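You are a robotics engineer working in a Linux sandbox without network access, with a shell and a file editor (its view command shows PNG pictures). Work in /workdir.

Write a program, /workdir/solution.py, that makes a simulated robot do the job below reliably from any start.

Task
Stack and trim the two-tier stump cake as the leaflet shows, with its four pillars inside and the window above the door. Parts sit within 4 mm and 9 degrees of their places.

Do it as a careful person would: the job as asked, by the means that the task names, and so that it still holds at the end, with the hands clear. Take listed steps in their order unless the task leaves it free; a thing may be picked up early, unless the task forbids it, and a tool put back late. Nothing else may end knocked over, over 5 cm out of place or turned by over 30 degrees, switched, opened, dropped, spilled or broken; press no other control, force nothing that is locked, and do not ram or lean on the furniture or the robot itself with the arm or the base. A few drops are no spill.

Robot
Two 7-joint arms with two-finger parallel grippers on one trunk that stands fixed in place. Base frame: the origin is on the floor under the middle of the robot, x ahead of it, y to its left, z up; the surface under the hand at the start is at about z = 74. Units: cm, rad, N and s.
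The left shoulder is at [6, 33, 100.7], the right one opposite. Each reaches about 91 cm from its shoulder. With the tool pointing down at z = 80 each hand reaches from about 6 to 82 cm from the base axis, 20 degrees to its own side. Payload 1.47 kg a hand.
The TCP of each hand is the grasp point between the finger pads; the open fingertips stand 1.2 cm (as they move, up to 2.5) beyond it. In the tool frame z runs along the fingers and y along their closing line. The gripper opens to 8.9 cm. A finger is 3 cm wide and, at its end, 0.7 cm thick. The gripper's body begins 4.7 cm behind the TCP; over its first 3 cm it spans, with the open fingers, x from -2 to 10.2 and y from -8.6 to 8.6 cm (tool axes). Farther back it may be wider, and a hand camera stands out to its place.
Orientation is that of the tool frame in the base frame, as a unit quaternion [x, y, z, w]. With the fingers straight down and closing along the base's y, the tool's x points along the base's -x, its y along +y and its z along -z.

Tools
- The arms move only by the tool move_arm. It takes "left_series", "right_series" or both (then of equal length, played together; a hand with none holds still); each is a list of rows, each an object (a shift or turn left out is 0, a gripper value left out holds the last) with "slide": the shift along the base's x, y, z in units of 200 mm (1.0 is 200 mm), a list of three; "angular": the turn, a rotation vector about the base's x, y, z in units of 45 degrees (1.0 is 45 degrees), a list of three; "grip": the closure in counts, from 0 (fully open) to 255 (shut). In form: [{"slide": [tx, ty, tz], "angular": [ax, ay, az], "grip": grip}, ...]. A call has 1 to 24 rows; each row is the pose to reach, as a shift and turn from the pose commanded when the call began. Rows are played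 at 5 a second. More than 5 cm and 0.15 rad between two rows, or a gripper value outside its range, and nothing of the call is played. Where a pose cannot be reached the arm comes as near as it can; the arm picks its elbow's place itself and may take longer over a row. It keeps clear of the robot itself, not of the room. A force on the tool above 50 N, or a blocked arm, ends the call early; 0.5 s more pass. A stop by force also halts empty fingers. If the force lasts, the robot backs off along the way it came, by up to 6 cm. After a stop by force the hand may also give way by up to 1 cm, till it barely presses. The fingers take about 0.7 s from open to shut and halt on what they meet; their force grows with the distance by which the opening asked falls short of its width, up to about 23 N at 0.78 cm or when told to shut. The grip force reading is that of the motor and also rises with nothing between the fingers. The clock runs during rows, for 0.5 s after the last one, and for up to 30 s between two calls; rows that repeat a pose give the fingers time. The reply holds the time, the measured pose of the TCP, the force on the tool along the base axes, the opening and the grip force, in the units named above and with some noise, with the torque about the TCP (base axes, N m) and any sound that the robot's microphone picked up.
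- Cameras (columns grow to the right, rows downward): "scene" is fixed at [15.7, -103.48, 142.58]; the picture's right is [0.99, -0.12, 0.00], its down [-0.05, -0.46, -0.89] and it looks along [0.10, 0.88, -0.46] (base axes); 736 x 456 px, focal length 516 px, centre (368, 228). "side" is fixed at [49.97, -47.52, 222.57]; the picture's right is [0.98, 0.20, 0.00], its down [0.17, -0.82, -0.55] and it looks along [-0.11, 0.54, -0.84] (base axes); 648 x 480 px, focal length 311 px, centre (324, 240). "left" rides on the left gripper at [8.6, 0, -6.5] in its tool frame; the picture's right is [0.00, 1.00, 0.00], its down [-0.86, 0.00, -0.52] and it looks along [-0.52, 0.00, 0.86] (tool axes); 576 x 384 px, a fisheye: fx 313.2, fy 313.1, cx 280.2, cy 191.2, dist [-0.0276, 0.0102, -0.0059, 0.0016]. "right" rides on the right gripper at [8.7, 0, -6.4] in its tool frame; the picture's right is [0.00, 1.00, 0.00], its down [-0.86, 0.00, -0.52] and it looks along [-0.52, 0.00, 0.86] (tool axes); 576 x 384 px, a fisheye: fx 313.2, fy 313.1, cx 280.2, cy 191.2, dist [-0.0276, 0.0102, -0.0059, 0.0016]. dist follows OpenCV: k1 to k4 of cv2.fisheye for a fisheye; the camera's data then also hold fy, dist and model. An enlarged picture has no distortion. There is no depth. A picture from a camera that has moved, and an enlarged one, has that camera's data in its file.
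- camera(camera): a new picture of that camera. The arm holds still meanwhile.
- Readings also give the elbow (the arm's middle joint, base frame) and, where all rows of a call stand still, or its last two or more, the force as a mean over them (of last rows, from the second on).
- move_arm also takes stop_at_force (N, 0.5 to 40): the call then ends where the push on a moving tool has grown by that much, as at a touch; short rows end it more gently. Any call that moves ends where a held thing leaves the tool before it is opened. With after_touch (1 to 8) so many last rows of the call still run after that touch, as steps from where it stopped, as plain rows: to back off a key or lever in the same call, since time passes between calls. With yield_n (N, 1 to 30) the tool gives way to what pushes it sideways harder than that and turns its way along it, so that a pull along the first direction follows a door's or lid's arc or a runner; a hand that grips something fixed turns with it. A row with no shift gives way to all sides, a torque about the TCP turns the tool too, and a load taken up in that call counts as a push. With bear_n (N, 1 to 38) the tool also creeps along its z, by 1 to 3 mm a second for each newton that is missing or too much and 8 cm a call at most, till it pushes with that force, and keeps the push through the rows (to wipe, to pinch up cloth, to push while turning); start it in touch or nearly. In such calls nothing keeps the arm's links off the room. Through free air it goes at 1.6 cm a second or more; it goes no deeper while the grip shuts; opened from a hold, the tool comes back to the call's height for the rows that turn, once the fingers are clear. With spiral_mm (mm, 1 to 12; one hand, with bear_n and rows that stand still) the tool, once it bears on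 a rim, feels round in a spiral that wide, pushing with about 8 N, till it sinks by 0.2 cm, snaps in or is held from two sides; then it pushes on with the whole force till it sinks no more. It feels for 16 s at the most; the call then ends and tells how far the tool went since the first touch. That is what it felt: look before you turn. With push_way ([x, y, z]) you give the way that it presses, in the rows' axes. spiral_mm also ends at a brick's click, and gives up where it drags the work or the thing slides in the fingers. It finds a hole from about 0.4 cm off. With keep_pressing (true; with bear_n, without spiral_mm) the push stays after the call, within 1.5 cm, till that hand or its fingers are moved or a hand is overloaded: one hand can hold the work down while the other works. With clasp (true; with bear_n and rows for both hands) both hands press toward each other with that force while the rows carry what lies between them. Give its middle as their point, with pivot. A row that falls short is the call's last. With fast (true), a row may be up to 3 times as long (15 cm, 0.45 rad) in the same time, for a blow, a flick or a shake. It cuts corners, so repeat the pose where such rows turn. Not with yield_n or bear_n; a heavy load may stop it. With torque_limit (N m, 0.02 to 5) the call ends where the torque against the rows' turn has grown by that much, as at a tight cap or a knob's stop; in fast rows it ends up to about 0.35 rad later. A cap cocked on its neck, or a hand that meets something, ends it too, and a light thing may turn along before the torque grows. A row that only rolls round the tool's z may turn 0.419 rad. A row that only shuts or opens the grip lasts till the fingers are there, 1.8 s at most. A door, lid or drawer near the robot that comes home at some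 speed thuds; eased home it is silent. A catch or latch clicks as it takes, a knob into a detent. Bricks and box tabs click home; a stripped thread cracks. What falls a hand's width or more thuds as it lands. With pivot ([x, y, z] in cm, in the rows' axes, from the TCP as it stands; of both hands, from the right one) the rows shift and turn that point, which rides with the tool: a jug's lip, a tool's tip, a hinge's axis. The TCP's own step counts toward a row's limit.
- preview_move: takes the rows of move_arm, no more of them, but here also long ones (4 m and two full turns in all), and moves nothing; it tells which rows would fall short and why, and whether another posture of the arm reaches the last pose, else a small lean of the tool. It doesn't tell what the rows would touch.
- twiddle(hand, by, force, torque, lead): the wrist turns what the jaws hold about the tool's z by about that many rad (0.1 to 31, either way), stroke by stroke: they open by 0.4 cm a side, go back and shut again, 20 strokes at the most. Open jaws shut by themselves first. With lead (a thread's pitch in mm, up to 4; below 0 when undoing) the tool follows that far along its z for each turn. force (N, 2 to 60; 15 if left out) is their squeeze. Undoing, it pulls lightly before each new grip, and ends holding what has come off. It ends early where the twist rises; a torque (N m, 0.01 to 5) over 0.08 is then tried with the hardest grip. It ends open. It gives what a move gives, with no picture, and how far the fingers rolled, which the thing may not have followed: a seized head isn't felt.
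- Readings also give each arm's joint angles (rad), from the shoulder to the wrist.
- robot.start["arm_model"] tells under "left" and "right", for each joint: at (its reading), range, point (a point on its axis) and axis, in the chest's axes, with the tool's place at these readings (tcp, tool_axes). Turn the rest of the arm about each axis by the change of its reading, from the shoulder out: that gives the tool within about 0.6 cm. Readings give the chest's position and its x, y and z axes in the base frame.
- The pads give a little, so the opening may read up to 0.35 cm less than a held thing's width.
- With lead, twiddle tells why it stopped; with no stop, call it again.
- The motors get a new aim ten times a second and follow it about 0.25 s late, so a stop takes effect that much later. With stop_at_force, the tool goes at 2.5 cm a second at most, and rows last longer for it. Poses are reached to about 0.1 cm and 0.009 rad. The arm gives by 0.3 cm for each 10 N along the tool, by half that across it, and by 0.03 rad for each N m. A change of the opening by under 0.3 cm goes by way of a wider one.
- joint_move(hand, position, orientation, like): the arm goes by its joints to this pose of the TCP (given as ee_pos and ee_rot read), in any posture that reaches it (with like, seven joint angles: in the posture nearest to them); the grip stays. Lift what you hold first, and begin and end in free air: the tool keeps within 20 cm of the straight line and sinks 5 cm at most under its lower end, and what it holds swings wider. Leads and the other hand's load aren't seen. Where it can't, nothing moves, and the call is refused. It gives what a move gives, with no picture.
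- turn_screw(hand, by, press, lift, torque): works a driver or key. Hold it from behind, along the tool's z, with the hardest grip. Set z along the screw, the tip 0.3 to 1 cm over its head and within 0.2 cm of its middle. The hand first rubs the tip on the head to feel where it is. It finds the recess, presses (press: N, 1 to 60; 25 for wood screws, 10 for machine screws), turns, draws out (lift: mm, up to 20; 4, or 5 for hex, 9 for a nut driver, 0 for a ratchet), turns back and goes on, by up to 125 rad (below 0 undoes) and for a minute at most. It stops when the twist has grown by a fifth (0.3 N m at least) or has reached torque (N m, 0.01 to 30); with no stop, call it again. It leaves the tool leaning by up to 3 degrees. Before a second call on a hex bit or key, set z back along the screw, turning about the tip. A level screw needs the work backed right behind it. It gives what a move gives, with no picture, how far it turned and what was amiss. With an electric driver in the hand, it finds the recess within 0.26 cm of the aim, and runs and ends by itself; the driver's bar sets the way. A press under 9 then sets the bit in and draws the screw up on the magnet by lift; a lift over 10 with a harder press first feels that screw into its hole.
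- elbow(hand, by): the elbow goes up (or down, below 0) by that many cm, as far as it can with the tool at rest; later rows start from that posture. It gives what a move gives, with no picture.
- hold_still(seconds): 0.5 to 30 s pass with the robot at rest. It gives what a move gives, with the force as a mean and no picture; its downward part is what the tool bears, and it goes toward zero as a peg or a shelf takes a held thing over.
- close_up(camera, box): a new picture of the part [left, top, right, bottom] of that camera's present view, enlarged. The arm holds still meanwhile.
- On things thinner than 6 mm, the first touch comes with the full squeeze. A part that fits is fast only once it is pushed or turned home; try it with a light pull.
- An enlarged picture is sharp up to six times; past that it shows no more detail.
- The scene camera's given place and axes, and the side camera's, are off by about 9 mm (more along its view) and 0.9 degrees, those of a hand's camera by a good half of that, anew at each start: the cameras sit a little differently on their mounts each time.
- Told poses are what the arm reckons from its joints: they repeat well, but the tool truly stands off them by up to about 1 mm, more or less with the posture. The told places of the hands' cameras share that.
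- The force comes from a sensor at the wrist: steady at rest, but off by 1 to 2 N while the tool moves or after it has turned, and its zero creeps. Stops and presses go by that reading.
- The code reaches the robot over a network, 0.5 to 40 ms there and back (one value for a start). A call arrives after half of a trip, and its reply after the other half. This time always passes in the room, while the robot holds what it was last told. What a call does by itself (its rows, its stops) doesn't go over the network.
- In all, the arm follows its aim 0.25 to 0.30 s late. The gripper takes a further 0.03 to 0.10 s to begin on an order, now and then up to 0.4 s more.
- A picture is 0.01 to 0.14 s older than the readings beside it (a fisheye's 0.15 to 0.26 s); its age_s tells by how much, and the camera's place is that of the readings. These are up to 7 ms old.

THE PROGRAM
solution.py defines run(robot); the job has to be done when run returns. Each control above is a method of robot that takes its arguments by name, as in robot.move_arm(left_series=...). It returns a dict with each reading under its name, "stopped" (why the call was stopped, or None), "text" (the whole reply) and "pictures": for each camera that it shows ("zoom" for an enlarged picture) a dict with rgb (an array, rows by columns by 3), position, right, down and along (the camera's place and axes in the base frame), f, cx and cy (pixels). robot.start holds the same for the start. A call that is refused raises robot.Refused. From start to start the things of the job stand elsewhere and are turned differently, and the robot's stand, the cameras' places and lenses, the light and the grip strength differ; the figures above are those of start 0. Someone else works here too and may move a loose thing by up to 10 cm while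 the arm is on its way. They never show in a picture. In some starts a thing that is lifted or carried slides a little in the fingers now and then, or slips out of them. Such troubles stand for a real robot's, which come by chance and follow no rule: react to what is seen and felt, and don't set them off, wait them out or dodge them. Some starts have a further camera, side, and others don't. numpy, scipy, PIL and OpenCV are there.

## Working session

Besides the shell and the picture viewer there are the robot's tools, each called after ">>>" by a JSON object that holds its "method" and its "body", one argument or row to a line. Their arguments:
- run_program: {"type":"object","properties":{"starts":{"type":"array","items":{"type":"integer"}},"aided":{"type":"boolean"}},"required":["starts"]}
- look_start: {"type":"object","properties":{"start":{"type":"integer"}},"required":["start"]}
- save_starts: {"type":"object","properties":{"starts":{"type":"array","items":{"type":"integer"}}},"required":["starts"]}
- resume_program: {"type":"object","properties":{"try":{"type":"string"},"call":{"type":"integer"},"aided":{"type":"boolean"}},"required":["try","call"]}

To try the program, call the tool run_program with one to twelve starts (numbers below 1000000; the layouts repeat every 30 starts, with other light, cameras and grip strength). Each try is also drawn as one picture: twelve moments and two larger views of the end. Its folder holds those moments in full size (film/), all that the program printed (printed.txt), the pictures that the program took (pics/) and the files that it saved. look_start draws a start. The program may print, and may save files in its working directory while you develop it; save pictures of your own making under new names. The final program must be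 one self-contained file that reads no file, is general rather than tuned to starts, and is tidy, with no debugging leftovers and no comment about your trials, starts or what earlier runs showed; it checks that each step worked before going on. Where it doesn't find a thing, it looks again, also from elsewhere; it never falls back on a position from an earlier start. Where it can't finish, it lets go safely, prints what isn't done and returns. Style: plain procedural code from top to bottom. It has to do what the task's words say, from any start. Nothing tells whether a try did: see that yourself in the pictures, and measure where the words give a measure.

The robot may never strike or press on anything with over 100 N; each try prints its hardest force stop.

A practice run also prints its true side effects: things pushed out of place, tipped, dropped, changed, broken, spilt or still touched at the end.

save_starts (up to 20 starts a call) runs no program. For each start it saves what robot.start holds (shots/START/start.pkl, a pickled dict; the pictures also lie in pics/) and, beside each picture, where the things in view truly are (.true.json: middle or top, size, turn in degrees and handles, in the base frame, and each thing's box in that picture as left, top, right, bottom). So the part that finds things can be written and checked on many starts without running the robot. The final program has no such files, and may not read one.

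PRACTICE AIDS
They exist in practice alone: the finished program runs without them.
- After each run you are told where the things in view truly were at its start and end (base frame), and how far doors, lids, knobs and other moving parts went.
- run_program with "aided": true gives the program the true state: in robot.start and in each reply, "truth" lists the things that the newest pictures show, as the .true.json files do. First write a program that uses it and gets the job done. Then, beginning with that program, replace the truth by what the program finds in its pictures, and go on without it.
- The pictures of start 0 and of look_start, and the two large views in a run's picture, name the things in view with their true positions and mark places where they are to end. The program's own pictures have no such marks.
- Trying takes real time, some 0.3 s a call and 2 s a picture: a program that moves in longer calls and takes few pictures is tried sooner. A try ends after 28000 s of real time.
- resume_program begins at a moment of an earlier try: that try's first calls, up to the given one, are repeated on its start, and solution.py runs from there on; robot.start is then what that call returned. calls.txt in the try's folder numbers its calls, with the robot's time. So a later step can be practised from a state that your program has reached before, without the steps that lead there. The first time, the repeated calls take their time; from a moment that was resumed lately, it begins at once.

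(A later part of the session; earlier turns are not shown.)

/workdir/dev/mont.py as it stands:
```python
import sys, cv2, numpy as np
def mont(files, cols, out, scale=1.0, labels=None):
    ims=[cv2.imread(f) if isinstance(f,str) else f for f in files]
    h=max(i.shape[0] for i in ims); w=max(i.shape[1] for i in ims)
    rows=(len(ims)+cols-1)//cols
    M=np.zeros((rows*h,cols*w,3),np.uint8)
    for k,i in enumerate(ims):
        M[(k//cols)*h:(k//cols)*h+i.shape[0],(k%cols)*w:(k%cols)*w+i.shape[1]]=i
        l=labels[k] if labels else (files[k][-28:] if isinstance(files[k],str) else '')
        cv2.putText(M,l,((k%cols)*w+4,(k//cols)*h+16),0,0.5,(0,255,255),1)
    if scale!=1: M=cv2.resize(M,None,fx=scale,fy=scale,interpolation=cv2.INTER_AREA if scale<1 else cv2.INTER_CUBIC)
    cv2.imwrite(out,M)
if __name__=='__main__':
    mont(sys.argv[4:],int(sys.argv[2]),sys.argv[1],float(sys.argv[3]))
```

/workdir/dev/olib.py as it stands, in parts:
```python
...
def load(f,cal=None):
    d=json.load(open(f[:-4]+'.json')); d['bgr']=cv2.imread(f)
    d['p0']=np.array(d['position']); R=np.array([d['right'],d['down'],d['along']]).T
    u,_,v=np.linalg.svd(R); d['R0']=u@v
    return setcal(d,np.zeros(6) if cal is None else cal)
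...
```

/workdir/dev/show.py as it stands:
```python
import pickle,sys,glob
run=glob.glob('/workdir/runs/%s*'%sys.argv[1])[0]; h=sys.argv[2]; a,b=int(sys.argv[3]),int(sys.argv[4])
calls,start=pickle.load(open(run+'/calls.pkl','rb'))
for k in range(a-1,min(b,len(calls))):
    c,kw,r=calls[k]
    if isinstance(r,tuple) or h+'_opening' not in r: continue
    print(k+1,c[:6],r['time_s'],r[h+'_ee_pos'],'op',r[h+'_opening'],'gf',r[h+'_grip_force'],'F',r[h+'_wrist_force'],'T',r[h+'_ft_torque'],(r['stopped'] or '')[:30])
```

View /workdir/runs/012_start5/film.png

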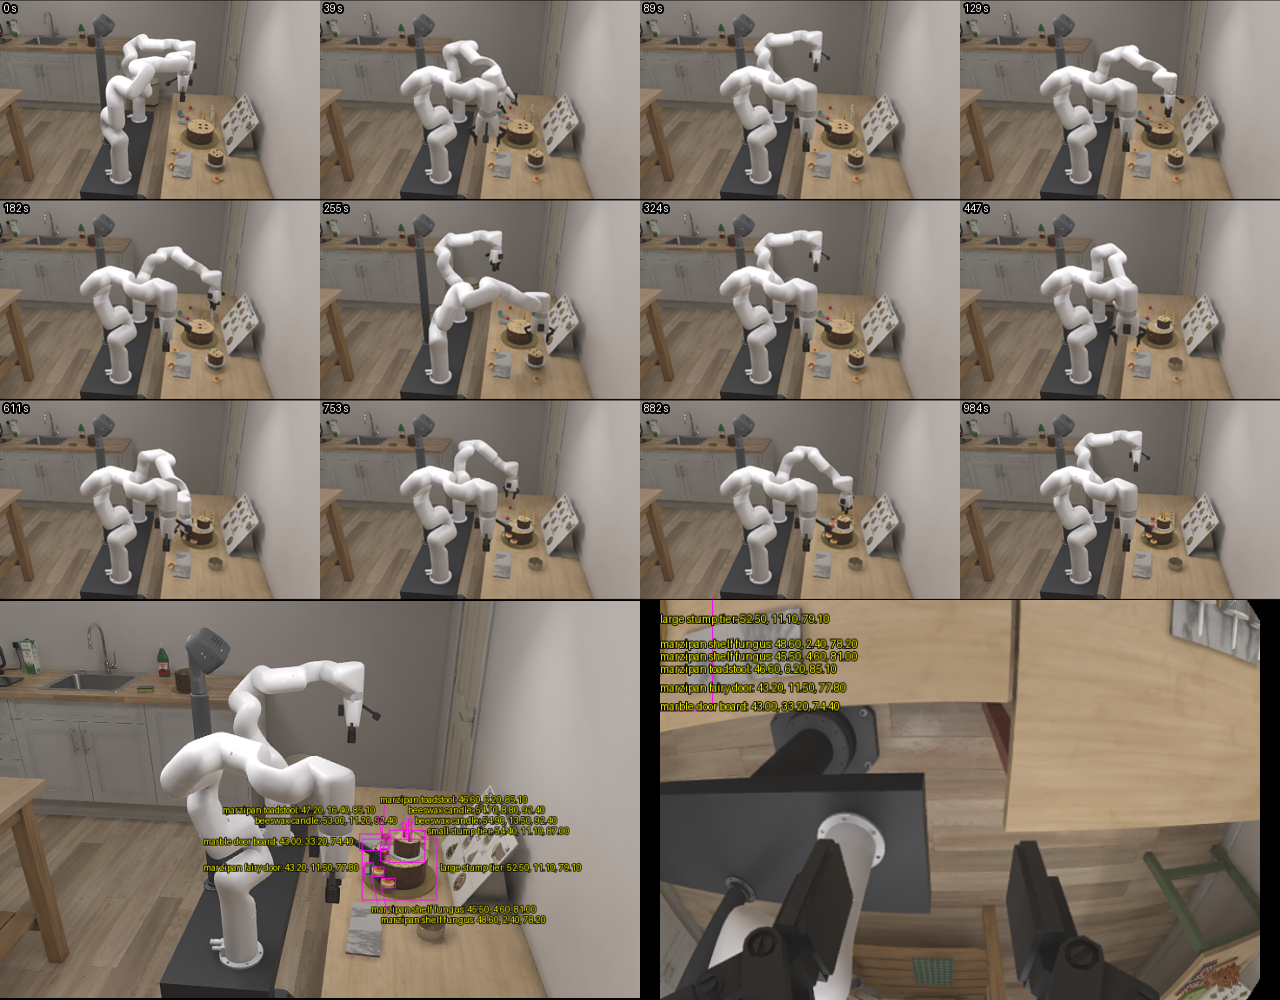

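```bash
cd /workdir && cat > dev/lg.sh <<'E'
#!/bin/bash
# lg.sh RUN FROM TO
awk -v a=$2 -v b=${3:-99999} '$1>=a && $1<=b' /workdir/runs/$1*/log.txt | grep -v "fit measure_base\|fit sits\|fit grasp\|fit measure_held\|find_tier\|fit calibrate\|fit find_rack\|find_boards" | sed 's/  */ /g; s/; the commanded pose is now the None//' | cut -c1-170
E
chmod +x dev/lg.sh; awk '/=== tier/{p=1} p' runs/012_start4/log.txt | cut -c1-170 | head -50; echo; dev/lg.sh 012_start2 160
```

```text
 160   263 fit_part === tier
 168   276    find_tier -> tier [61.6, -32.0, 78.0] h-107.5 t0.0 0.88
 168   276    fit measure_tier [-0.22, 0.07, 0.04, 0.1, 0.3, -3.5] sup 0.89
 168   276  plan_for -> right fam1 c0.4 final True w8.9 pick [60.19, -30.71, 82.2] h144.0 t179.7 put [52.32, 0.54, 88.52] h165.7 t180.0
 172   283   fit grasp+ [-0.03, 0.05, 0.03, 0.1, 0.6, 0.1] sup 0.96
 177   294  grasp -> True open 8.48 gf 9.0 at [61.7, -31.76, 78.08] h-111.0 t0.5 ERR [0.12, 0.13, 0.13] yaw -111/-111 tilt 0/0
 180   300      stop stopped (right hand): the held thing left the tool; the commanded pose is now the measured None [53.54, 0.19, 104.46] F [-0.6, -0.2, -1.1]
 183   302    fit measure_base [0.05, 0.01, 0.0, -0.0, -0.0, 0.3] sup 0.43
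 184   302    find_tier -> cake [53.8, -5.8, 84.2] h-137.5 t0.0 0.58
 186   304    fit measure_base [-0.03, 0.27, -0.0, 0.0, -0.0, -0.7] sup 0.35
 206   332    find_tier -> cake [80.0, 18.6, 84.2] h-70.0 t0.0 0.51
 206   332    go_to_best -> FAILED
 206   332   measure_base -> False ERR [28.0, 18.7, 0.0] yaw -70/-89 tilt 0/0
 206   332  insert -> FALSE
 206   332  take_stock 
 226   355   find_tier -> cake [52.0, 0.0, 84.2] h-90.0 t0.0 0.50
 226   355   find_tier -> tier [52.46, -7.0, 78.0] h-130.0 t0.0 0.43
 226   355    fit find_rack [0.02, 0.07, -0.0, 0.0, -0.0, -1.8] sup 0.47
 226   355   find_rack -> [60.73, 33.19, 74.0] h-87.8 t0.0
 226   355   find_boards -> [('[43.83, 27.62, 74.0] h65.2 t0.0', [10.2, 10.2]), ('[42.36, -28.4, 74.0] h90.0 t0.0', [24.2, 10.0])]
 226   355   recognise -> door [47.8, 37.82, 76.8] h-144.0 t2.0 0.46 n3
 226   355   recognise -> fungus [32.97, -9.17, 74.57] h40.5 t3.1 0.41 n4
 226   355   recognise -> fungus [58.32, -17.61, 74.61] h-89.0 t1.2 0.53 n3
 226   355   recognise -> fungus [48.11, -45.79, 74.58] h178.9 t2.5 0.62 n2
 226   355   recognise -> toadstool [49.1, 17.75, 74.88] h-92.3 t73.1 0.51 n4
 226   355   recognise -> toadstool [35.26, 29.81, 74.89] h121.7 t73.0 0.51 n3
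 226   355   take_stock 
 246   389    find_tier -> cake [52.0, 0.0, 84.2] h-90.0 t0.0 0.48
 246   389    find_tier -> tier [65.46, 37.8, 76.5] h90.0 t0.0 0.42
 246   389     fit find_rack [0.03, 0.08, 0.0, -0.0, -0.0, -1.6] sup 0.32
 246   389    find_rack -> [60.74, 33.18, 74.0] h-87.6 t0.0
 246   389    find_boards -> [('[43.85, 27.62, 74.0] h64.9 t0.0', [10.3, 10.3]), ('[42.46, -28.4, 74.0] h90.0 t0.0', [24.2, 10.2])]
 246   389    recognise -> door [47.82, 37.86, 76.74] h-144.4 t1.8 0.51 n3
 246   389    recognise -> fungus [58.27, -17.6, 74.58] h-89.4 t1.5 0.55 n3
 246   389    recognise -> fungus [32.93, -9.2, 74.57] h39.0 t1.6 0.48 n2
 246   389    recognise -> fungus [48.07, -45.79, 74.56] h179.0 t2.3 0.64 n2
 246   389    recognise -> toadstool [35.19, 29.84, 74.84] h122.4 t73.4 0.43 n4
 246   389    recognise -> toadstool [49.11, 17.72, 74.87] h-92.4 t73.4 0.49 n3
 246   389   take_stock 
 266   422    find_tier -> cake [80.0, 18.8, 84.2] h-70.0 t0.0 0.51
 266   422    find_tier -> tier [66.46, -63.8, 76.5] h-142.5 t0.0 0.43
 266   422     fit find_rack [-0.14, 0.15, 0.0, -0.0, -0.0, 0.2] sup 0.48
 266   422    find_rack -> [60.8, 33.15, 74.0] h-87.8 t0.0
 266   422    find_boards -> [('[43.84, 27.66, 74.0] h65.6 t0.0', [10.2, 10.4]), ('[42.36, -28.4, 74.0] h0.0 t0.0', [10.0, 24.2])]
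 266   422    recognise -> door [47.8, 37.84, 76.8] h-146.0 t2.8 0.59 n2
 266   422    recognise -> fungus [32.94, -9.15, 74.53] h38.9 t5.4 0.41 n4
 266   422    recognise -> fungus [58.26, -17.61, 74.61] h-92.0 t1.5 0.41 n3
 266   422    recognise -> fungus [48.04, -45.78, 74.59] h178.1 t2.4 0.54 n2
 266   422    recognise -> toadstool [35.24, 29.95, 74.82] h123.1 t74.4 0.48 n3
 266   422    recognise -> toadstool [49.12, 17.73, 74.9] h-92.8 t72.8 0.53 n2

 160 247 sits -> home [0.02, 0.03, 0.03, -0.0, 0.0, -0.0] ERR [0.02, -0.07, -0.03] yaw 165/151 tilt 0/0
 160 247 fit_part === tier
 168 259 fit measure_tier [-0.13, 0.12, 0.01, 0.4, 0.9, -4.4] sup 0.82
 168 259 plan_for -> right fam3 c1.3 final True w8.9 pick [63.71, -23.2, 82.11] h-144.5 t179.1 put [60.13, 3.37, 88.47] h-165.4 t180.0
 178 276 grasp -> True open 8.32 gf 15.2 at [65.25, -22.14, 78.03] h-69.1 t0.5 ERR [-0.03, -0.13, 0.08] yaw -69/-69 tilt 1/0
 182 282 measure_base -> True ERR [-0.09, -0.14, -0.02] yaw -90/-91 tilt 0/0
 183 282 REFUSED joint_move it found no way there; nothing moved
 186 286 measure_held -> True ERR [-0.13, -0.09, 0.08] yaw -91/-91 tilt 0/1
 189 292 feel_in -> in at [-0.05, -0.05, 0.47, 0.1, 0.1, 0.1]
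 190 294 stop touch 3 [60.1, 3.45, 88.7] F [0.1, -0.1, -2.0]
 190 294 push_home -> True end [-0.03, 0.04, 0.17, 0.1, 0.1, 0.1]
 194 298 sits -> home [0.03, 0.02, 0.13, -0.3, -0.2, 0.1] ERR [-0.05, -0.07, 0.11] yaw -90/-91 tilt 0/0
 194 298 fit_part === door
 204 314 recognise -> door [40.2, 13.16, 76.72] h60.4 t0.6 0.90 n2
 204 314 plan_for -> right fam24 c5.4 final False w5.0 pick [40.59, 12.92, 78.45] h150.4 t179.4 put [74.0, -35.66, 78.41] h-45.0 t180.0
 212 331 grasp -> True open 3.40 gf 12.0 at [40.24, 13.15, 76.73] h60.1 t0.4 ERR [0.04, -0.05, 0.03] yaw 60/60 tilt 0/0
 214 334 set_down [74.33, -35.99, 76.68] h-135.0 t0.0
 218 340 measure_held -> True ERR [-0.08, -0.04, 0.05] yaw -135/-135 tilt 0/1
 220 346 stop touch 2.5 [74.04, -35.62, 78.52] F [0.3, 0.1, 0.7]
 228 355 recognise -> door [74.39, -36.09, 76.68] h-134.8 t1.2 0.89 n2
 228 355 plan_for -> right fam0 c2.7 final True w5.0 pick [72.84, -34.53, 77.59] h135.4 t165.9 put [48.3, 3.95, 78.79] h179.6 t165.0
 236 371 grasp -> True open 3.40 gf 13.0 at [74.44, -36.14, 76.7] h-135.3 t1.3 ERR [0.04, -0.13, -0.0] yaw -135/-135 tilt 1/0
 241 377 measure_base -> True ERR [-0.03, -0.11, -0.0] yaw -90/-91 tilt 0/0
 244 380 measure_held -> True ERR [0.05, -0.07, 0.04] yaw -91/-90 tilt 0/1
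 247 385 feel_in -> in at [-0.06, -2.19, 0.02, -0.4, 0.1, 0.4]
 249 389 stop touch 3 [48.36, 3.97, 78.89] F [0.6, 0.7, -0.1]
 249 389 push_home -> True end [0.06, -0.01, 0.0, 0.4, -0.1, 0.1]
 256 396 sits -> home [0.04, -0.14, 0.06, -0.4, 0.1, 0.6] ERR [-0.07, -0.09, 0.1] yaw -90/-90 tilt 0/0
 256 396 fit_part === fungus
 262 404 recognise -> fungus [58.95, -36.52, 75.2] h47.1 t12.7 0.80 n2
 262 404 plan_for -> right fam88 c3.6 final True w6.0 pick [60.79, -37.78, 77.26] h-44.9 t164.3 put [55.6, -6.48, 80.54] h-112.4 t176.0
 270 417 grasp -> True open 4.52 gf 10.2 at [58.92, -36.48, 75.21] h47.2 t12.7 ERR [-0.06, -0.06, 0.04] yaw 47/47 tilt 13/12
 275 424 measure_base -> True ERR [-0.05, -0.14, 0.01] yaw -90/-91 tilt 0/0
 279 428 measure_held -> True ERR [-0.01, -0.07, 0.09] yaw -22/-23 tilt 0/1
 282 433 feel_in -> in at [-0.01, -2.23, 0.01, 0.3, 0.2, -0.1]
 284 438 stop touch 3 [55.62, -6.37, 80.53] F [-0.2, -0.9, -0.7]
 284 438 push_home -> True end [0.03, 0.16, -0.01, -0.1, -0.0, -0.2]
 287 441 sits -> home [0.03, 0.02, -0.03, 2.1, 0.1, -0.6] ERR [-0.03, -0.09, 0.06] yaw -23/-23 tilt 2/3
 287 441 fit_part === fungus
 294 451 recognise -> fungus [46.58, -37.05, 74.94] h96.5 t17.4 0.92 n2
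 294 451 plan_for -> right fam2 c4.5 final True w6.0 pick [47.83, -36.92, 77.59] h6.4 t173.6 put [51.88, -4.14, 82.48] h-134.9 t169.0
 302 464 grasp -> True open 4.52 gf 10.2 at [46.55, -37.05, 74.95] h96.2 t17.4 ERR [-0.07, -0.14, -0.07] yaw 96/96 tilt 17/18
 307 472 measure_base -> True ERR [-0.03, -0.15, 0.02] yaw -90/-91 tilt 0/0
 310 476 measure_held -> True ERR [0.05, 0.04, 0.04] yaw -45/-45 tilt 0/1
 313 481 stop touch 2.5 [49.97, -5.93, 82.5] F [-0.1, -0.3, -0.3]
 316 486 stop touch 2.5 [49.97, -5.96, 82.61] F [-0.3, -0.3, -0.8]
 319 490 stop touch 2.5 [49.95, -5.91, 82.44] F [-0.3, -0.7, -0.3]
 322 494 stop touch 2.5 [49.98, -5.96, 82.72] F [-0.8, 0.2, -0.4]
 325 499 stop touch 2.5 [49.98, -5.96, 82.28] F [-0.3, -0.5, -0.7]
 328 504 feel_in -> in at [-0.05, -2.13, 0.31, 0.2, 0.1, 0.1]
 329 506 stop touch 4 [51.15, -4.81, 82.79] F [0.4, -0.1, 0.3]
 331 508 stop touch 4 [51.06, -4.9, 82.71] F [0.5, 0.6, 0.2]
 334 512 stop touch 3 [51.98, -4.03, 82.95] F [-0.6, -0.6, -0.5]
 334 512 push_home -> True end [0.06, 0.11, 0.42, -0.3, 0.1, -0.1]
 340 519 sits -> FALSE partly [0.0, -0.0, 0.53, 2.4, 0.1, -0.4] ERR [0.01, -0.13, 0.01] yaw -45/-46 tilt 2/3
 348 531 grasp -> True open 4.52 gf 10.6 at [53.33, -2.75, 80.88] h-45.3 t2.5 ERR [0.04, -0.14, 0.03] yaw -45/-46 tilt 3/3
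 349 532 stop touch 3 [51.8, -4.22, 82.97] F [-0.7, 0.3, 0.4]
 349 532 push_home -> True end [0.03, -0.0, 0.55, 2.6, 0.0, -0.4]
 355 539 sits -> FALSE partly [0.01, 0.01, 0.49, 3.1, 0.1, 0.0] ERR [0.02, -0.03, -0.02] yaw -45/-45 tilt 3/3
 363 551 grasp -> True open 4.52 gf 9.9 at [53.32, -2.75, 80.85] h-45.0 t3.1 ERR [0.03, -0.05, -0.01] yaw -45/-45 tilt 3/3
 364 552 stop touch 3 [51.77, -4.28, 82.97] F [-1.7, 1.9, -0.3]
 364 552 push_home -> True end [0.03, -0.0, 0.51, 2.9, 0.1, 0.1]
 370 559 sits -> FALSE partly [0.02, -0.05, 0.49, 3.0, -0.0, -0.1] ERR [-0.01, -0.07, -0.03] yaw -45/-45 tilt 3/3
 378 571 grasp -> True open 4.52 gf 10.5 at [53.31, -2.78, 80.84] h-45.2 t3.1 ERR [0.02, -0.07, -0.01] yaw -45/-45 tilt 3/3
 379 573 stop touch 3 [51.78, -4.22, 82.89] F [-0.6, 0.2, 0.3]
 379 573 push_home -> True end [0.03, -0.02, 0.51, 3.1, -0.1, -0.3]
 385 579 sits -> FALSE partly [0.04, -0.01, 0.51, 2.7, 0.1, -0.4] ERR [0.04, -0.06, -0.0] yaw -45/-46 tilt 3/3
 392 590 recognise -> fungus [53.3, -2.8, 80.79] h-45.4 t2.6 0.97 n2
 392 590 plan_for -> left fam0 c3.8 final True w6.0 pick [51.92, -4.18, 82.7] h-135.4 t173.5 put [51.99, -4.05, 82.34] h-134.9 t176.0
 400 603 grasp -> True open 4.52 gf 10.3 at [53.38, -2.73, 80.8] h-45.2 t2.6 ERR [0.08, -0.02, -0.05] yaw -45/-46 tilt 3/3
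 401 604 stop stopped in row 5 (left hand): the held thing left the tool [52.22, -4.25, 85.46] F [0.5, 0.0, -0.3]
 402 605 insert -> FALSE
 402 605 take_stock 
 423 633 find_rack -> [61.23, 32.42, 73.97] h-92.3 t0.0
 423 633 recognise -> fungus [47.52, -29.54, 74.93] h-95.7 t13.9 0.16 n4
 423 633 recognise -> fungus [51.08, 0.85, 75.88] h-26.1 t29.8 0.55 n1
 423 633 recognise -> fungus [51.95, -4.27, 76.79] h-55.3 t5.7 0.55 n1
 423 633 recognise -> fungus [46.3, 5.52, 75.45] h-10.0 t22.6 0.36 n1
 423 633 recognise -> toadstool [71.32, 34.81, 74.77] h99.9 t74.5 0.55 n3
 423 633 recognise -> toadstool [47.31, 28.71, 75.74] h-104.0 t75.1 0.62 n3
 428 649 inspect -> FALSE
 430 652 inspect -> FALSE
 438 664 recognise -> fungus [47.69, -29.67, 75.63] h-109.3 t19.1 0.95 n2
 438 664 plan_for -> left fam44 c3.8 final True w6.0 pick [45.32, -29.08, 77.16] h157.5 t157.3 put [51.99, -4.05, 82.54] h-134.9 t176.0
 451 686 grasp -> False open 5.96 gf 0.1 at [47.67, -29.66, 75.62] h-109.4 t19.1 ERR [0.01, -0.02, 0.03] yaw -109/-110 tilt 19/19
 456 694 inspect -> FALSE
 456 694 take_stock 
 476 721 find_rack -> [61.25, 32.33, 73.97] h-92.7 t0.0
 476 721 recognise -> fungus [40.47, -29.32, 74.67] h-114.8 t3.0 0.32 n3
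 476 721 recognise -> fungus [50.58, 0.29, 77.89] h-35.8 t19.9 0.39 n1
 476 721 recognise -> fungus [53.12, -3.73, 81.55] h-56.3 t2.5 0.79 n1
 476 721 recognise -> fungus [53.09, -8.4, 74.13] h-26.8 t32.0 0.68 n1
 476 721 recognise -> toadstool [47.24, 28.67, 75.85] h-106.2 t77.2 0.45 n4
 476 721 recognise -> toadstool [71.32, 34.88, 74.86] h99.3 t74.6 0.36 n2
 479 733 inspect -> FALSE
 488 744 inspect -> FALSE
 494 754 recognise -> fungus [40.46, -29.27, 74.62] h-114.2 t0.3 0.82 n2
 494 754 plan_for -> left fam0 c5.6 final False w6.0 pick [38.75, -28.5, 76.61] h155.8 t175.7 put [42.08, 48.74, 76.52] h45.0 t176.0
 504 779 grasp -> True open 4.52 gf 10.5 at [40.48, -29.25, 74.61] h-114.5 t0.1 ERR [0.07, -0.1, 0.06] yaw -114/-115 tilt 0/0
 506 782 set_down [40.76, 47.42, 74.52] h135.0 t0.0
 510 790 measure_held -> True ERR [-0.06, -0.1, 0.11] yaw 135/135 tilt 0/0
 512 795 stop touch 2.5 [42.12, 48.86, 76.71] F [-0.1, 0.0, 0.2]
 519 803 recognise -> fungus [40.78, 47.47, 74.58] h134.6 t0.4 0.89 n2
 519 803 plan_for -> left fam0 c5.1 final False w6.0 pick [42.11, 48.8, 76.57] h44.6 t175.6 put [42.08, 48.74, 76.52] h45.0 t176.0
 527 823 grasp -> True open 4.52 gf 10.0 at [40.74, 47.43, 74.59] h134.9 t0.5 ERR [-0.07, -0.18, 0.04] yaw 135/135 tilt 1/0
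 529 825 set_down [40.76, 47.42, 74.52] h135.0 t0.0
 531 826 measure_held -> True ERR [-0.11, -0.2, 0.03] yaw 135/135 tilt 0/1
 533 831 stop touch 2.5 [42.22, 48.94, 76.6] F [-0.1, 0.0, -0.1]
 540 839 recognise -> fungus [40.89, 47.56, 74.6] h135.0 t0.4 0.89 n2
 540 839 plan_for -> left fam0 c5.1 final False w6.0 pick [42.21, 48.89, 76.59] h45.0 t175.7 put [42.08, 48.74, 76.52] h45.0 t176.0
 548 860 grasp -> True open 4.52 gf 10.2 at [40.87, 47.5, 74.61] h135.3 t0.5 ERR [-0.05, -0.21, 0.06] yaw 135/135 tilt 1/0
 550 863 set_down [40.76, 47.42, 74.52] h135.0 t0.0
 552 864 measure_held -> True ERR [-0.05, -0.16, 0.08] yaw 135/135 tilt 0/1
 554 868 stop touch 2.5 [42.06, 48.74, 76.69] F [0.1, 0.1, -0.3]
 561 876 recognise -> fungus [40.82, 47.48, 74.61] h134.6 t0.4 0.89 n2
 561 876 plan_for -> left fam0 c5.1 final False w6.0 pick [42.15, 48.8, 76.59] h44.6 t175.6 put [42.08, 48.74, 76.52] h45.0 t176.0
 569 897 grasp -> True open 4.52 gf 10.0 at [40.79, 47.46, 74.61] h134.8 t0.5 ERR [-0.02, -0.16, 0.06] yaw 135/135 tilt 0/0
 571 900 set_down [40.76, 47.42, 74.52] h135.0 t0.0
 573 901 measure_held -> True ERR [0.0, -0.15, 0.1] yaw 135/135 tilt 0/0
 575 906 stop touch 2.5 [42.12, 48.71, 76.64] F [-0.2, 0.0, 0.0]
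 582 914 recognise -> fungus [40.84, 47.44, 74.59] h135.2 t0.4 0.88 n2
 582 914 plan_for -> left fam0 c5.1 final False w6.0 pick [42.15, 48.77, 76.58] h45.1 t175.6 put [42.08, 48.74, 76.52] h45.0 t176.0
 590 935 grasp -> True open 4.52 gf 10.5 at [40.84, 47.37, 74.61] h135.4 t0.5 ERR [0.02, -0.14, 0.05] yaw 135/135 tilt 1/0
 592 937 set_down [40.76, 47.42, 74.52] h135.0 t0.0
 594 938 measure_held -> True ERR [-0.06, -0.18, 0.06] yaw 135/135 tilt 0/0
 596 943 stop touch 2.5 [42.14, 48.72, 76.63] F [-0.2, -0.2, 0.2]
 598 946 fit_part -> FAILED
```

```bash
cd /workdir && python3 dev/show.py 012_start4 right 175 181 | cut -c1-150; python3 dev/show.py 012_start5 right 177 182| cut -c1-150;  python3 dev/show.py 012_start5 right 218 234| cut -c1-150; python3 dev/show.py 012_start2 right 175 191| cut -c1-150; echo;  python3 dev/show.py 009_start1 right 175 182| cut -c1-150; dev/lg.sh 012_start1 160 420
```

```text
175 move_a 289.2 [58.6, -29.5, 82.3] op 8.88 gf 0.0 F [0.1, 0.0, -0.1] T [0.0, 0.02, -0.01] 
176 move_a 292.5 [60.17, -30.73, 82.32] op 8.88 gf 0.2 F [-0.1, 0.2, -0.2] T [-0.03, 0.0, 0.01] 
177 move_a 294.3 [60.23, -30.68, 82.4] op 8.48 gf 9.0 F [-0.6, -0.2, 2.5] T [-0.19, 0.12, -0.03] 
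178 move_a 295.8 [60.17, -30.69, 85.22] op 8.44 gf 8.5 F [-0.2, -0.1, -3.3] T [0.06, 0.03, -0.01] 
179 move_a 296.8 [60.18, -30.7, 88.29] op 8.44 gf 9.3 F [-0.2, -0.1, -4.0] T [0.07, 0.04, 0.0] 
180 joint_ 299.6 [53.54, 0.19, 104.46] op 8.2 gf 0.0 F [-0.6, -0.2, -1.1] T [0.03, -0.1, 0.0] stopped (right hand): the held
181 move_a 300.4 [53.57, 0.03, 104.14] op 8.2 gf 0.1 F [-1.0, -0.3, -1.0] T [0.03, -0.14, -0.01] 
177 move_a 272.8 [57.06, -16.27, 82.95] op 8.89 gf 0.0 F [0.1, 0.2, -0.2] T [-0.04, 0.0, 0.0] 
178 move_a 274.9 [57.0, -16.38, 82.29] op 8.89 gf 0.0 F [0.1, -0.1, 0.2] T [0.0, 0.03, 0.0] 
179 move_a 278.2 [58.9, -17.01, 82.36] op 8.89 gf 0.1 F [-0.3, 1.0, 0.1] T [-0.02, -0.06, 0.03] 
180 move_a 279.9 [58.92, -17.01, 82.4] op 8.48 gf 8.4 F [-0.7, 1.9, 2.3] T [-0.04, -0.02, -0.02] 
181 move_a 281.7 [58.92, -17.04, 85.32] op 8.16 gf 0.8 F [-1.5, 0.5, -0.5] T [0.04, -0.04, 0.0] stopped in row 5 (right hand):
182 move_a 282.7 [58.92, -17.09, 88.39] op 8.11 gf 0.0 F [0.1, 0.2, -0.1] T [-0.03, 0.01, 0.0] 
218 move_a 347.5 [57.62, -16.5, 82.1] op 8.89 gf 0.0 F [0.0, 0.1, -0.3] T [-0.01, -0.02, -0.01] 
219 move_a 350.9 [59.4, -17.35, 82.09] op 8.89 gf 0.0 F [0.1, 1.1, -0.5] T [0.03, -0.01, 0.03] 
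220 move_a 352.5 [59.42, -17.39, 82.18] op 8.48 gf 7.5 F [-0.7, 0.0, 2.4] T [-0.02, -0.01, 0.0] 
221 move_a 354.2 [59.42, -17.39, 82.2] op 8.37 gf 13.0 F [-0.6, 0.0, 2.2] T [0.01, -0.03, 0.01] 
222 move_a 355.7 [59.44, -17.37, 85.11] op 8.32 gf 12.4 F [0.2, -0.3, -3.6] T [0.06, 0.08, 0.0] 
223 move_a 356.7 [59.4, -17.42, 88.13] op 8.32 gf 12.4 F [-0.1, -0.4, -3.4] T [0.09, 0.06, 0.01] 
224 joint_ 359.0 [47.74, 11.18, 103.98] op 8.32 gf 12.8 F [-0.2, 0.0, -3.2] T [0.03, 0.08, -0.02] 
225 move_a 360.1 [47.81, 11.24, 104.11] op 8.32 gf 12.8 F [0.3, -0.2, -3.5] T [0.05, 0.13, 0.0] 
227 joint_ 361.9 [52.69, 11.37, 91.41] op 8.32 gf 12.7 F [-0.5, -0.1, -3.5] T [0.03, -0.01, 0.0] 
228 move_a 363.1 [52.68, 11.38, 91.41] op 8.32 gf 12.1 F [-0.2, -0.3, -3.6] T [0.06, 0.03, 0.01] 
230 move_a 364.0 [52.7, 11.58, 91.28] op 8.32 gf 12.3 F [0.0, 0.1, -3.5] T [0.01, 0.05, -0.01] 
231 move_a 365.3 [52.71, 11.45, 89.79] op 8.32 gf 12.5 F [-0.1, -0.4, -3.3] T [0.08, 0.06, 0.0] 
232 move_a 368.4 [52.7, 11.52, 88.86] op 8.32 gf 12.2 F [0.2, 0.0, -3.0] T [0.05, 0.09, 0.01] 
233 move_a 370.5 [52.69, 11.56, 88.58] op 8.32 gf 12.3 F [-0.3, 0.3, -2.3] T [-0.01, 0.0, 0.0] stopped in row 8 (right hand):
234 move_a 371.7 [52.69, 11.56, 88.58] op 8.89 gf 0.0 F [-0.3, 0.2, -0.5] T [-0.04, -0.06, 0.0] 
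175 move_a 270.6 [62.04, -24.41, 82.23] op 8.88 gf 0.0 F [0.3, 0.1, 0.5] T [-0.01, 0.05, 0.0] 
176 move_a 273.9 [63.74, -23.24, 82.22] op 8.88 gf 0.0 F [-0.5, 0.5, 0.2] T [-0.02, 0.06, 0.03] 
177 move_a 275.0 [63.75, -23.24, 82.31] op 8.48 gf 7.2 F [-0.1, 0.7, 1.0] T [-0.04, -0.02, 0.01] 
178 move_a 276.2 [63.75, -23.24, 82.33] op 8.32 gf 15.2 F [-0.8, 0.5, 2.2] T [-0.05, -0.01, -0.01] 
179 move_a 277.7 [63.69, -23.28, 85.16] op 8.32 gf 14.7 F [-0.4, 0.1, -3.5] T [-0.05, -0.01, -0.01] 
180 move_a 278.7 [63.69, -23.31, 88.19] op 8.32 gf 14.3 F [-0.3, 0.4, -3.7] T [-0.09, 0.0, 0.0] 
181 move_a 282.0 [57.46, 0.42, 103.87] op 8.32 gf 13.9 F [-0.6, 0.1, -3.1] T [-0.08, -0.04, -0.05] 
184 move_a 284.9 [60.07, 3.52, 91.38] op 8.32 gf 14.6 F [-0.1, -0.3, -3.7] T [0.04, 0.05, -0.01] 
185 move_a 286.0 [60.02, 3.3, 91.43] op 8.32 gf 14.6 F [-0.3, -0.1, -3.5] T [0.01, 0.01, -0.01] 
187 move_a 286.9 [60.16, 3.36, 91.29] op 8.32 gf 14.2 F [-0.6, -0.1, -3.4] T [0.02, -0.05, -0.01] 
188 move_a 288.2 [60.05, 3.41, 90.05] op 8.32 gf 14.3 F [-0.4, -0.2, -3.5] T [0.0, 0.01, -0.02] 
189 move_a 291.5 [60.01, 3.47, 89.0] op 8.32 gf 14.4 F [-0.1, 0.0, -3.3] T [-0.02, 0.03, 0.01] 
190 move_a 293.6 [60.1, 3.45, 88.7] op 8.32 gf 14.0 F [0.1, -0.1, -2.0] T [0.04, 0.07, 0.01] stopped in row 8 (right hand):
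191 move_a 294.7 [60.1, 3.46, 88.7] op 8.88 gf 0.0 F [0.0, 0.0, -0.2] T [0.0, 0.01, 0.01] 

175 move_a 279.3 [52.11, -33.77, 82.28] op 8.87 gf 0.0 F [0.3, 0.2, 0.0] T [-0.01, 0.01, 0.0] 
176 move_a 281.1 [52.16, -33.74, 82.44] op 7.85 gf 21.1 F [-1.4, 0.2, 5.2] T [-0.01, 0.11, 0.03] 
177 move_a 282.6 [52.07, -33.81, 85.24] op 7.76 gf 19.5 F [0.0, -0.2, -3.0] T [0.05, -0.02, 0.0] 
178 move_a 284.4 [52.39, -33.81, 89.35] op 3.37 gf 9.3 F [-1.0, -0.2, 12.8] T [-0.04, 0.14, 0.0] 
179 joint_ 285.9 [50.94, -30.16, 92.18] op 0.0 gf 19.2 F [0.7, 1.4, 2.0] T [-0.14, 0.11, -0.01] stopped (right hand): the held
180 move_a 288.1 [42.61, -21.33, 101.06] op 0.0 gf 18.6 F [0.4, 0.3, -0.1] T [-0.05, 0.07, -0.02] 
181 joint_ 289.5 [50.03, -21.03, 101.53] op 0.0 gf 19.0 F [0.3, 0.0, 0.1] T [0.0, 0.06, 0.0] 
182 move_a 290.7 [50.06, -20.98, 101.66] op 0.0 gf 18.8 F [0.3, 0.1, 0.1] T [-0.02, 0.05, 0.0] 
 167 263 fit measure_tier [-0.05, 0.04, -0.0, 0.4, 0.1, -3.2] sup 0.84
 167 263 plan_for -> right fam13 c0.4 final True w8.9 pick [51.91, -34.28, 82.17] h61.8 t179.6 put [49.57, -3.34, 88.53] h57.9 t180.0
 177 281 grasp -> True open 8.32 gf 12.8 at [51.04, -35.87, 78.04] h-88.1 t0.6 ERR [0.12, 0.21, 0.09] yaw -88/-88 tilt 1/0
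 182 287 measure_base -> True ERR [-0.03, 0.17, 0.02] yaw -92/-92 tilt 0/0
 185 290 measure_held -> True ERR [0.11, 0.26, 0.16] yaw -93/-93 tilt 0/0
 188 296 feel_in -> in at [-0.01, -0.05, 0.44, -0.1, 0.1, -0.0]
 189 298 stop touch 3 [49.64, -3.33, 88.6] F [-0.1, 0.2, -2.0]
 189 298 push_home -> True end [0.02, 0.01, 0.07, -0.0, -0.0, -0.0]
 193 302 sits -> home [0.01, -0.01, 0.05, 0.1, 0.1, 0.0] ERR [0.07, 0.17, 0.08] yaw -92/-92 tilt 0/0
 193 302 fit_part === door
 201 315 recognise -> door [40.72, 29.26, 76.74] h-159.3 t0.2 0.85 n2
 201 315 plan_for -> left fam0 c3.4 final True w5.0 pick [39.94, 31.32, 77.62] h110.7 t165.2 put [34.97, -4.39, 78.84] h177.8 t165.0
 209 331 grasp -> True open 3.40 gf 11.5 at [40.71, 29.23, 76.75] h-159.2 t0.4 ERR [0.01, 0.13, 0.05] yaw -159/-159 tilt 0/0
 214 341 measure_base -> True ERR [-0.08, 0.13, 0.06] yaw -92/-92 tilt 0/0
 218 345 measure_held -> True ERR [0.06, 0.12, 0.12] yaw -93/-92 tilt 0/1
 221 351 feel_in -> in at [-0.06, -2.26, -0.0, -0.2, 0.1, 0.1]
 223 355 stop touch 3 [35.05, -4.51, 78.86] F [-0.5, 0.0, 0.3]
 223 355 push_home -> True end [0.06, 0.13, 0.01, 0.0, 0.1, 0.0]
 226 358 sits -> home [0.02, -0.13, 0.15, 0.5, 0.3, 0.2] ERR [-0.2, 0.17, 0.25] yaw -92/-92 tilt 1/0
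 226 358 fit_part === fungus
 235 370 recognise -> fungus [38.56, -51.82, 74.58] h-147.1 t0.2 0.89 n2
 235 370 plan_for -> right fam1 c2.2 final True w6.0 pick [37.65, -50.39, 76.49] h122.9 t179.8 put [41.89, -14.95, 80.09] h-114.2 t180.0
 243 384 grasp -> True open 4.52 gf 8.7 at [38.52, -51.84, 74.59] h-147.0 t0.1 ERR [0.05, 0.07, 0.04] yaw -147/-147 tilt 0/0
 248 391 measure_base -> True ERR [-0.07, 0.15, 0.06] yaw -92/-92 tilt 0/0
 251 399 measure_held -> True ERR [0.06, 0.13, 0.08] yaw -24/-24 tilt 0/0
 254 404 feel_in -> in at [-0.04, -2.24, -0.04, -0.2, -0.0, 0.0]
 256 409 stop touch 3 [41.84, -15.07, 79.95] F [-0.1, -0.8, -0.4]
 256 409 push_home -> True end [-0.02, 0.02, 0.01, 0.3, 0.1, 0.0]
 259 412 sits -> home [0.01, 0.02, -0.05, 2.6, 0.3, -0.2] ERR [0.06, 0.12, 0.1] yaw -24/-25 tilt 3/3
 259 412 fit_part === fungus
 266 422 recognise -> fungus [28.02, -40.94, 74.61] h-78.6 t0.5 0.98 n2
 266 422 plan_for -> right fam8 c8.1 final False w6.0 pick [26.79, -41.2, 76.88] h11.5 t160.4 put [31.27, 39.3, 76.84] h-135.0 t160.0
 274 442 grasp -> True open 4.52 gf 9.2 at [28.08, -40.88, 74.61] h-78.4 t0.3 ERR [0.05, 0.09, 0.06] yaw -78/-78 tilt 0/0
 276 445 set_down [30.39, 38.42, 74.56] h135.0 t0.0
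 278 448 stop stopped (right hand): the force on the tool passed its limit at 50 N (the readings are fro None [45.78, -10.82, 91.84] F [-0.4, -1.8, -1.0]
 278 448 free_move -> FAILED right to [31.2, 39.21, 80.91] h-135.0 t159.9 from [45.78, -10.82, 91.84] h112.6 t159.8
 287 463 recognise -> fungus [45.08, -10.17, 84.95] h23.7 t6.9 0.89 n2
 287 463 plan_for -> left fam104 c9.5 final False w5.7 pick [45.42, -11.54, 87.19] h84.0 t173.1 put [72.64, 27.32, 76.89] h-75.0 t180.0
 295 487 grasp -> True open 4.28 gf 8.8 at [45.06, -10.28, 84.95] h23.8 t6.9 ERR [-0.0, -0.01, -0.2] yaw 24/24 tilt 7/7
 297 489 set_down [73.54, 26.42, 74.56] h-135.0 t0.0
 301 497 measure_held -> True ERR [0.11, 0.24, -0.13] yaw -135/-135 tilt 0/2
 303 503 stop touch 2.5 [72.7, 27.25, 76.84] F [0.0, 0.0, 0.2]
 312 516 recognise -> fungus [73.53, 26.32, 74.62] h-135.1 t0.2 0.78 n2
 312 516 plan_for -> left fam0 c1.8 final True w6.0 pick [72.22, 27.64, 76.63] h134.9 t176.1 put [38.31, -12.5, 82.38] h-136.7 t176.0
 320 530 grasp -> True open 4.52 gf 9.3 at [73.54, 26.32, 74.63] h-135.0 t0.2 ERR [0.05, 0.11, 0.08] yaw -135/-135 tilt 0/0
 326 540 measure_base -> True ERR [-0.01, 0.13, 0.07] yaw -91/-91 tilt 0/0
 329 544 measure_held -> True ERR [0.08, 0.19, 0.12] yaw -46/-46 tilt 0/0
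 332 548 stop touch 2.5 [36.59, -14.12, 82.32] F [-1.0, -0.4, -0.2]
 335 553 stop touch 2.5 [36.58, -14.1, 82.41] F [-0.7, -1.2, -0.7]
 338 557 stop touch 2.5 [36.59, -14.12, 82.18] F [-0.8, -0.7, -0.1]
 341 562 stop touch 2.5 [36.57, -14.11, 82.58] F [-0.8, -0.8, 0.5]
 344 567 stop touch 2.5 [36.59, -14.11, 82.13] F [-1.0, -0.5, -0.3]
 347 571 stop touch 2.5 [36.61, -14.16, 82.57] F [-0.7, -0.7, 0.0]
 348 572 feel_in -> FAILED
 353 579 measure_base -> True ERR [0.01, 0.16, 0.08] yaw -91/-91 tilt 0/0
 356 582 measure_held -> True ERR [0.07, 0.1, 0.14] yaw -46/-46 tilt 0/1
 359 587 stop touch 2.5 [36.56, -14.09, 82.31] F [-0.8, -0.9, -0.3]
 362 591 stop touch 2.5 [36.57, -14.09, 82.38] F [-0.7, -1.1, 0.2]
 365 596 stop touch 2.5 [36.56, -14.13, 82.23] F [-0.7, -0.7, -0.2]
 368 600 stop touch 2.5 [36.54, -14.07, 82.53] F [-0.8, -0.7, 0.0]
 371 604 stop touch 2.5 [36.57, -14.12, 82.11] F [-1.0, -0.8, -0.2]
 374 609 stop touch 2.5 [36.57, -14.09, 82.61] F [-0.7, -0.6, 0.0]
 375 610 feel_in -> FAILED
 380 616 measure_base -> True ERR [0.03, 0.14, 0.09] yaw -91/-91 tilt 0/0
 383 619 measure_held -> True ERR [0.08, 0.17, 0.12] yaw -46/-46 tilt 0/1
 386 624 stop touch 2.5 [36.6, -14.15, 82.28] F [-0.4, -0.8, 0.0]
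 389 629 stop touch 2.5 [36.6, -14.18, 82.43] F [-0.5, -0.4, -0.4]
 392 633 stop touch 2.5 [36.6, -14.17, 82.23] F [-0.6, -0.9, -0.5]
 395 638 stop touch 2.5 [36.56, -14.11, 82.52] F [-0.6, -0.3, -0.6]
 398 643 stop touch 2.5 [36.59, -14.13, 82.17] F [-0.6, -1.0, -0.4]
 401 647 stop touch 2.5 [36.58, -14.12, 82.57] F [-1.0, -1.0, -0.3]
 402 648 feel_in -> FAILED
 403 649 insert -> FALSE
 403 649 set_down [73.54, 26.32, 74.63] h-135.0 t0.2
 407 658 measure_held -> True ERR [0.03, 0.03, 0.07] yaw -135/-135 tilt 0/0
 409 663 stop touch 2.5 [72.2, 27.67, 76.6] F [0.2, -0.1, 0.1]
 419 676 recognise -> fungus [35.53, -32.52, 75.38] h175.5 t0.6 0.95 n2
 419 676 plan_for -> left fam0 c4.0 final True w6.0 pick [35.69, -30.68, 77.4] h85.5 t176.5 put [38.61, -12.12, 82.41] h-135.9 t176.0
```

```bash
cd /workdir && python3 dev/show.py 012_start5 left 261 272 | cut -c1-150; grep -n " 262 \| 289 " runs/012_start5/log.txt | cut -c1-150; python3 dev/mont.py pics/m1.png 3 0.75 runs/012_start5/f0253*.jpg runs/012_start5/f0262*.jpg runs/012_start5/f0289*.jpg runs/012_start5/f0572*.jpg runs/012_start5/f0613*.jpg runs/012_start5/f0621*.jpg; python3 - <<'E'
import pickle,numpy as np
np.set_printoptions(precision=2,suppress=True)
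calls,start=pickle.load(open('/workdir/runs/012_start1/calls.pkl','rb'))
for k in range(275,279):
    c,kw,r=calls[k]; print(k+1,c,{a:(np.round(b,2).tolist() if a in('position','like') else '') for a,b in kw.items()},r['time_s'],r.get('right_ee_pos'),r.get('right_joint angles'))
print(calls[277][2]['stopped'])
E
```

```text
261 move_a 408.5 [37.08, 11.54, 79.4] op 3.41 gf 11.0 F [0.7, -0.5, -0.2] T [0.09, 0.14, 0.01] 
263 move_a 409.4 [36.55, 11.54, 79.85] op 3.41 gf 11.0 F [0.8, -0.6, -0.4] T [0.1, 0.12, 0.01] 
264 move_a 410.5 [37.17, 11.6, 79.3] op 3.41 gf 11.2 F [-0.6, -0.8, 2.3] T [0.11, 0.09, 0.01] 
265 move_a 411.6 [37.19, 11.62, 79.3] op 3.41 gf 10.4 F [0.1, 0.0, 0.5] T [0.04, -0.03, 0.01] stopped in row 3 (left hand): 
266 move_a 412.5 [36.68, 11.56, 79.17] op 3.41 gf 10.9 F [0.2, -0.2, -0.1] T [0.03, 0.05, 0.02] 
267 move_a 413.5 [37.23, 11.6, 79.33] op 3.41 gf 11.4 F [-1.3, -0.9, -0.2] T [0.0, 0.1, 0.0] 
268 move_a 415.8 [37.71, 11.59, 79.4] op 3.41 gf 11.2 F [-0.5, -0.2, 0.2] T [-0.02, 0.05, -0.02] stopped in row 9 (left hand): 
269 move_a 416.7 [37.24, 11.59, 79.35] op 3.41 gf 11.3 F [-0.2, 0.2, 0.0] T [-0.01, -0.02, -0.02] 
270 move_a 417.5 [37.16, 11.53, 79.23] op 3.41 gf 11.0 F [0.1, 0.1, 0.2] T [-0.02, 0.04, -0.01] 
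271 move_a 419.3 [37.59, 11.6, 79.18] op 3.41 gf 11.1 F [-0.7, 0.3, -0.4] T [-0.05, -0.08, -0.01] stopped in row 7 (left hand): 
272 move_a 420.3 [37.1, 11.59, 79.17] op 3.41 gf 10.3 F [0.0, -0.1, -0.4] T [0.02, 0.0, 0.0] 
86: 171   262    find_tier -> tier [60.6, -17.8, 78.0] h-95.0 t0.0 0.87
87: 171   262    fit measure_tier [-0.08, 0.13, 0.01, 0.1, 0.2, -1.2] sup 0.86
88: 171   262  plan_for -> right fam1 c0.4 final True w8.9 pick [58.96, -17.06, 82.16] h158.8 t179.8 put [52.74, 11.42, 88.5] h163.0 t180.0
131: 262   408    fit measure_held [0.07, 0.05, 0.05, 0.1, 0.1, -0.1] sup 0.61
132: 262   408    fit measure_held+ [-0.35, -0.04, 0.68, -0.0, 4.4, 0.1] sup 1.00
133: 262   408   measure_held -> True ERR [-0.11, -0.17, 0.1] yaw -92/-92 tilt 4/4
143: 289   440    fit measure_held [0.06, -0.04, 0.05, -0.1, 0.3, 0.5] sup 0.74
144: 289   440    fit measure_held+ [-0.19, -0.07, -0.4, 0.1, 17.3, -0.0] sup 0.98
145: 289   440   measure_held -> True ERR [-0.03, -0.17, 0.16] yaw -92/-91 tilt 17/19
276 move_arm {'right_series': ''} 445.0 [26.86, -41.1, 82.91] [-0.23, -0.351, -0.012, 2.801, -0.173, 1.014, -0.33]
277 move_arm {'right_series': ''} 446.5 [26.86, -41.11, 94.91] [-0.215, -0.583, -0.009, 2.592, -0.143, 1.452, -0.386]
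278 joint_move {'hand': '', 'position': [31.2, 39.21, 86.91], 'orientation': '', 'like': [1.29, 0.96, -0.02, 0.98, -0.19, 0.9, -2.55]} 448.5 [45.78, -10.82, 91.84] [0.668, 0.091, -0.009, 2.086, -0.372, 1.114, -1.112]
279 move_arm {'right_series': ''} 449.7 [45.81, -10.89, 91.85] [0.667, 0.091, -0.01, 2.086, -0.372, 1.115, -1.112]
stopped (right hand): the force on the tool passed its limit at 50 N (the readings are from after the stop); the commanded pose is now the measured one[ WARN:0@0.011] global loadsave.cpp:275 findDecoder imread_('runs/012_start5/f0253*.jpg'): can't open/read file: check file path/integrity
[ WARN:0@0.021] global loadsave.cpp:275 findDecoder imread_('runs/012_start5/f0613*.jpg'): can't open/read file: check file path/integrity
Traceback (most recent call last):
  File "/workdir/dev/mont.py", line 14, in <module>
    mont(sys.argv[4:],int(sys.argv[2]),sys.argv[1],float(sys.argv[3]))
    ~~~~^^^^^^^^^^^^^^^^^^^^^^^^^^^^^^^^^^^^^^^^^^^^^^^^^^^^^^^^^^^^^^
  File "/workdir/dev/mont.py", line 4, in mont
    h=max(i.shape[0] for i in ims); w=max(i.shape[1] for i in ims)
  File "/workdir/dev/mont.py", line 4, in <genexpr>
    h=max(i.shape[0] for i in ims); w=max(i.shape[1] for i in ims)
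          ^^^^^^^
AttributeError: 'NoneType' object has no attribute 'shape'
```

View /workdir/pics/m1.png

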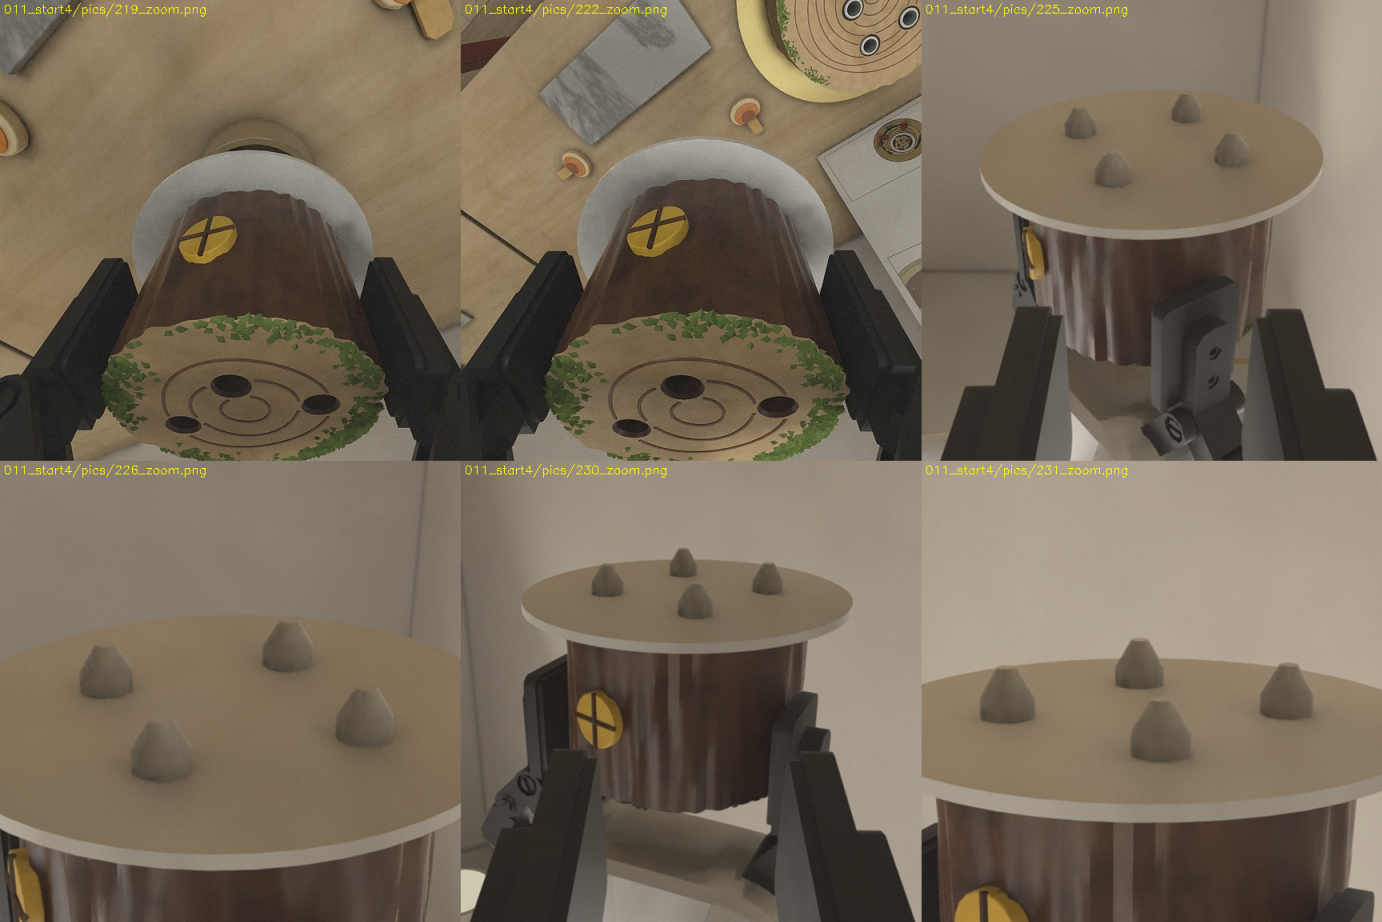

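```bash
cd /workdir && cat > solution.py <<'E'
import pickle,numpy as np
def run(robot):
    s=robot.start
    run,n=('012_start4',177) if s['right_ee_pos'][1]<-25 else ('012_start5',180)
    calls,_=pickle.load(open('/workdir/runs/%s/calls.pkl'%run,'rb'))
    def show(t,r): print(t,r['time_s'],r['right_ee_pos'],r['right_opening'],r['right_grip_force'],r['right_wrist_force'],r['right_ft_torque'],(r['stopped'] or '')[:50])
    show('tight',robot.move_arm(right_series=[{'grip':round(255*(1-7.88/8.88))}]*2))
    for c,kw,_ in calls[n:n+(3 if n==177 else 2)]:
        show(c,getattr(robot,c)(**kw))
    robot.camera(camera='right')
    for k in range(6):
        show('x',robot.move_arm(right_series=[{'slide':[0,0.05*j*(-1)**k,0]} for j in range(1,9)]))
    robot.camera(camera='right')
E
```

```text
(no output)
```

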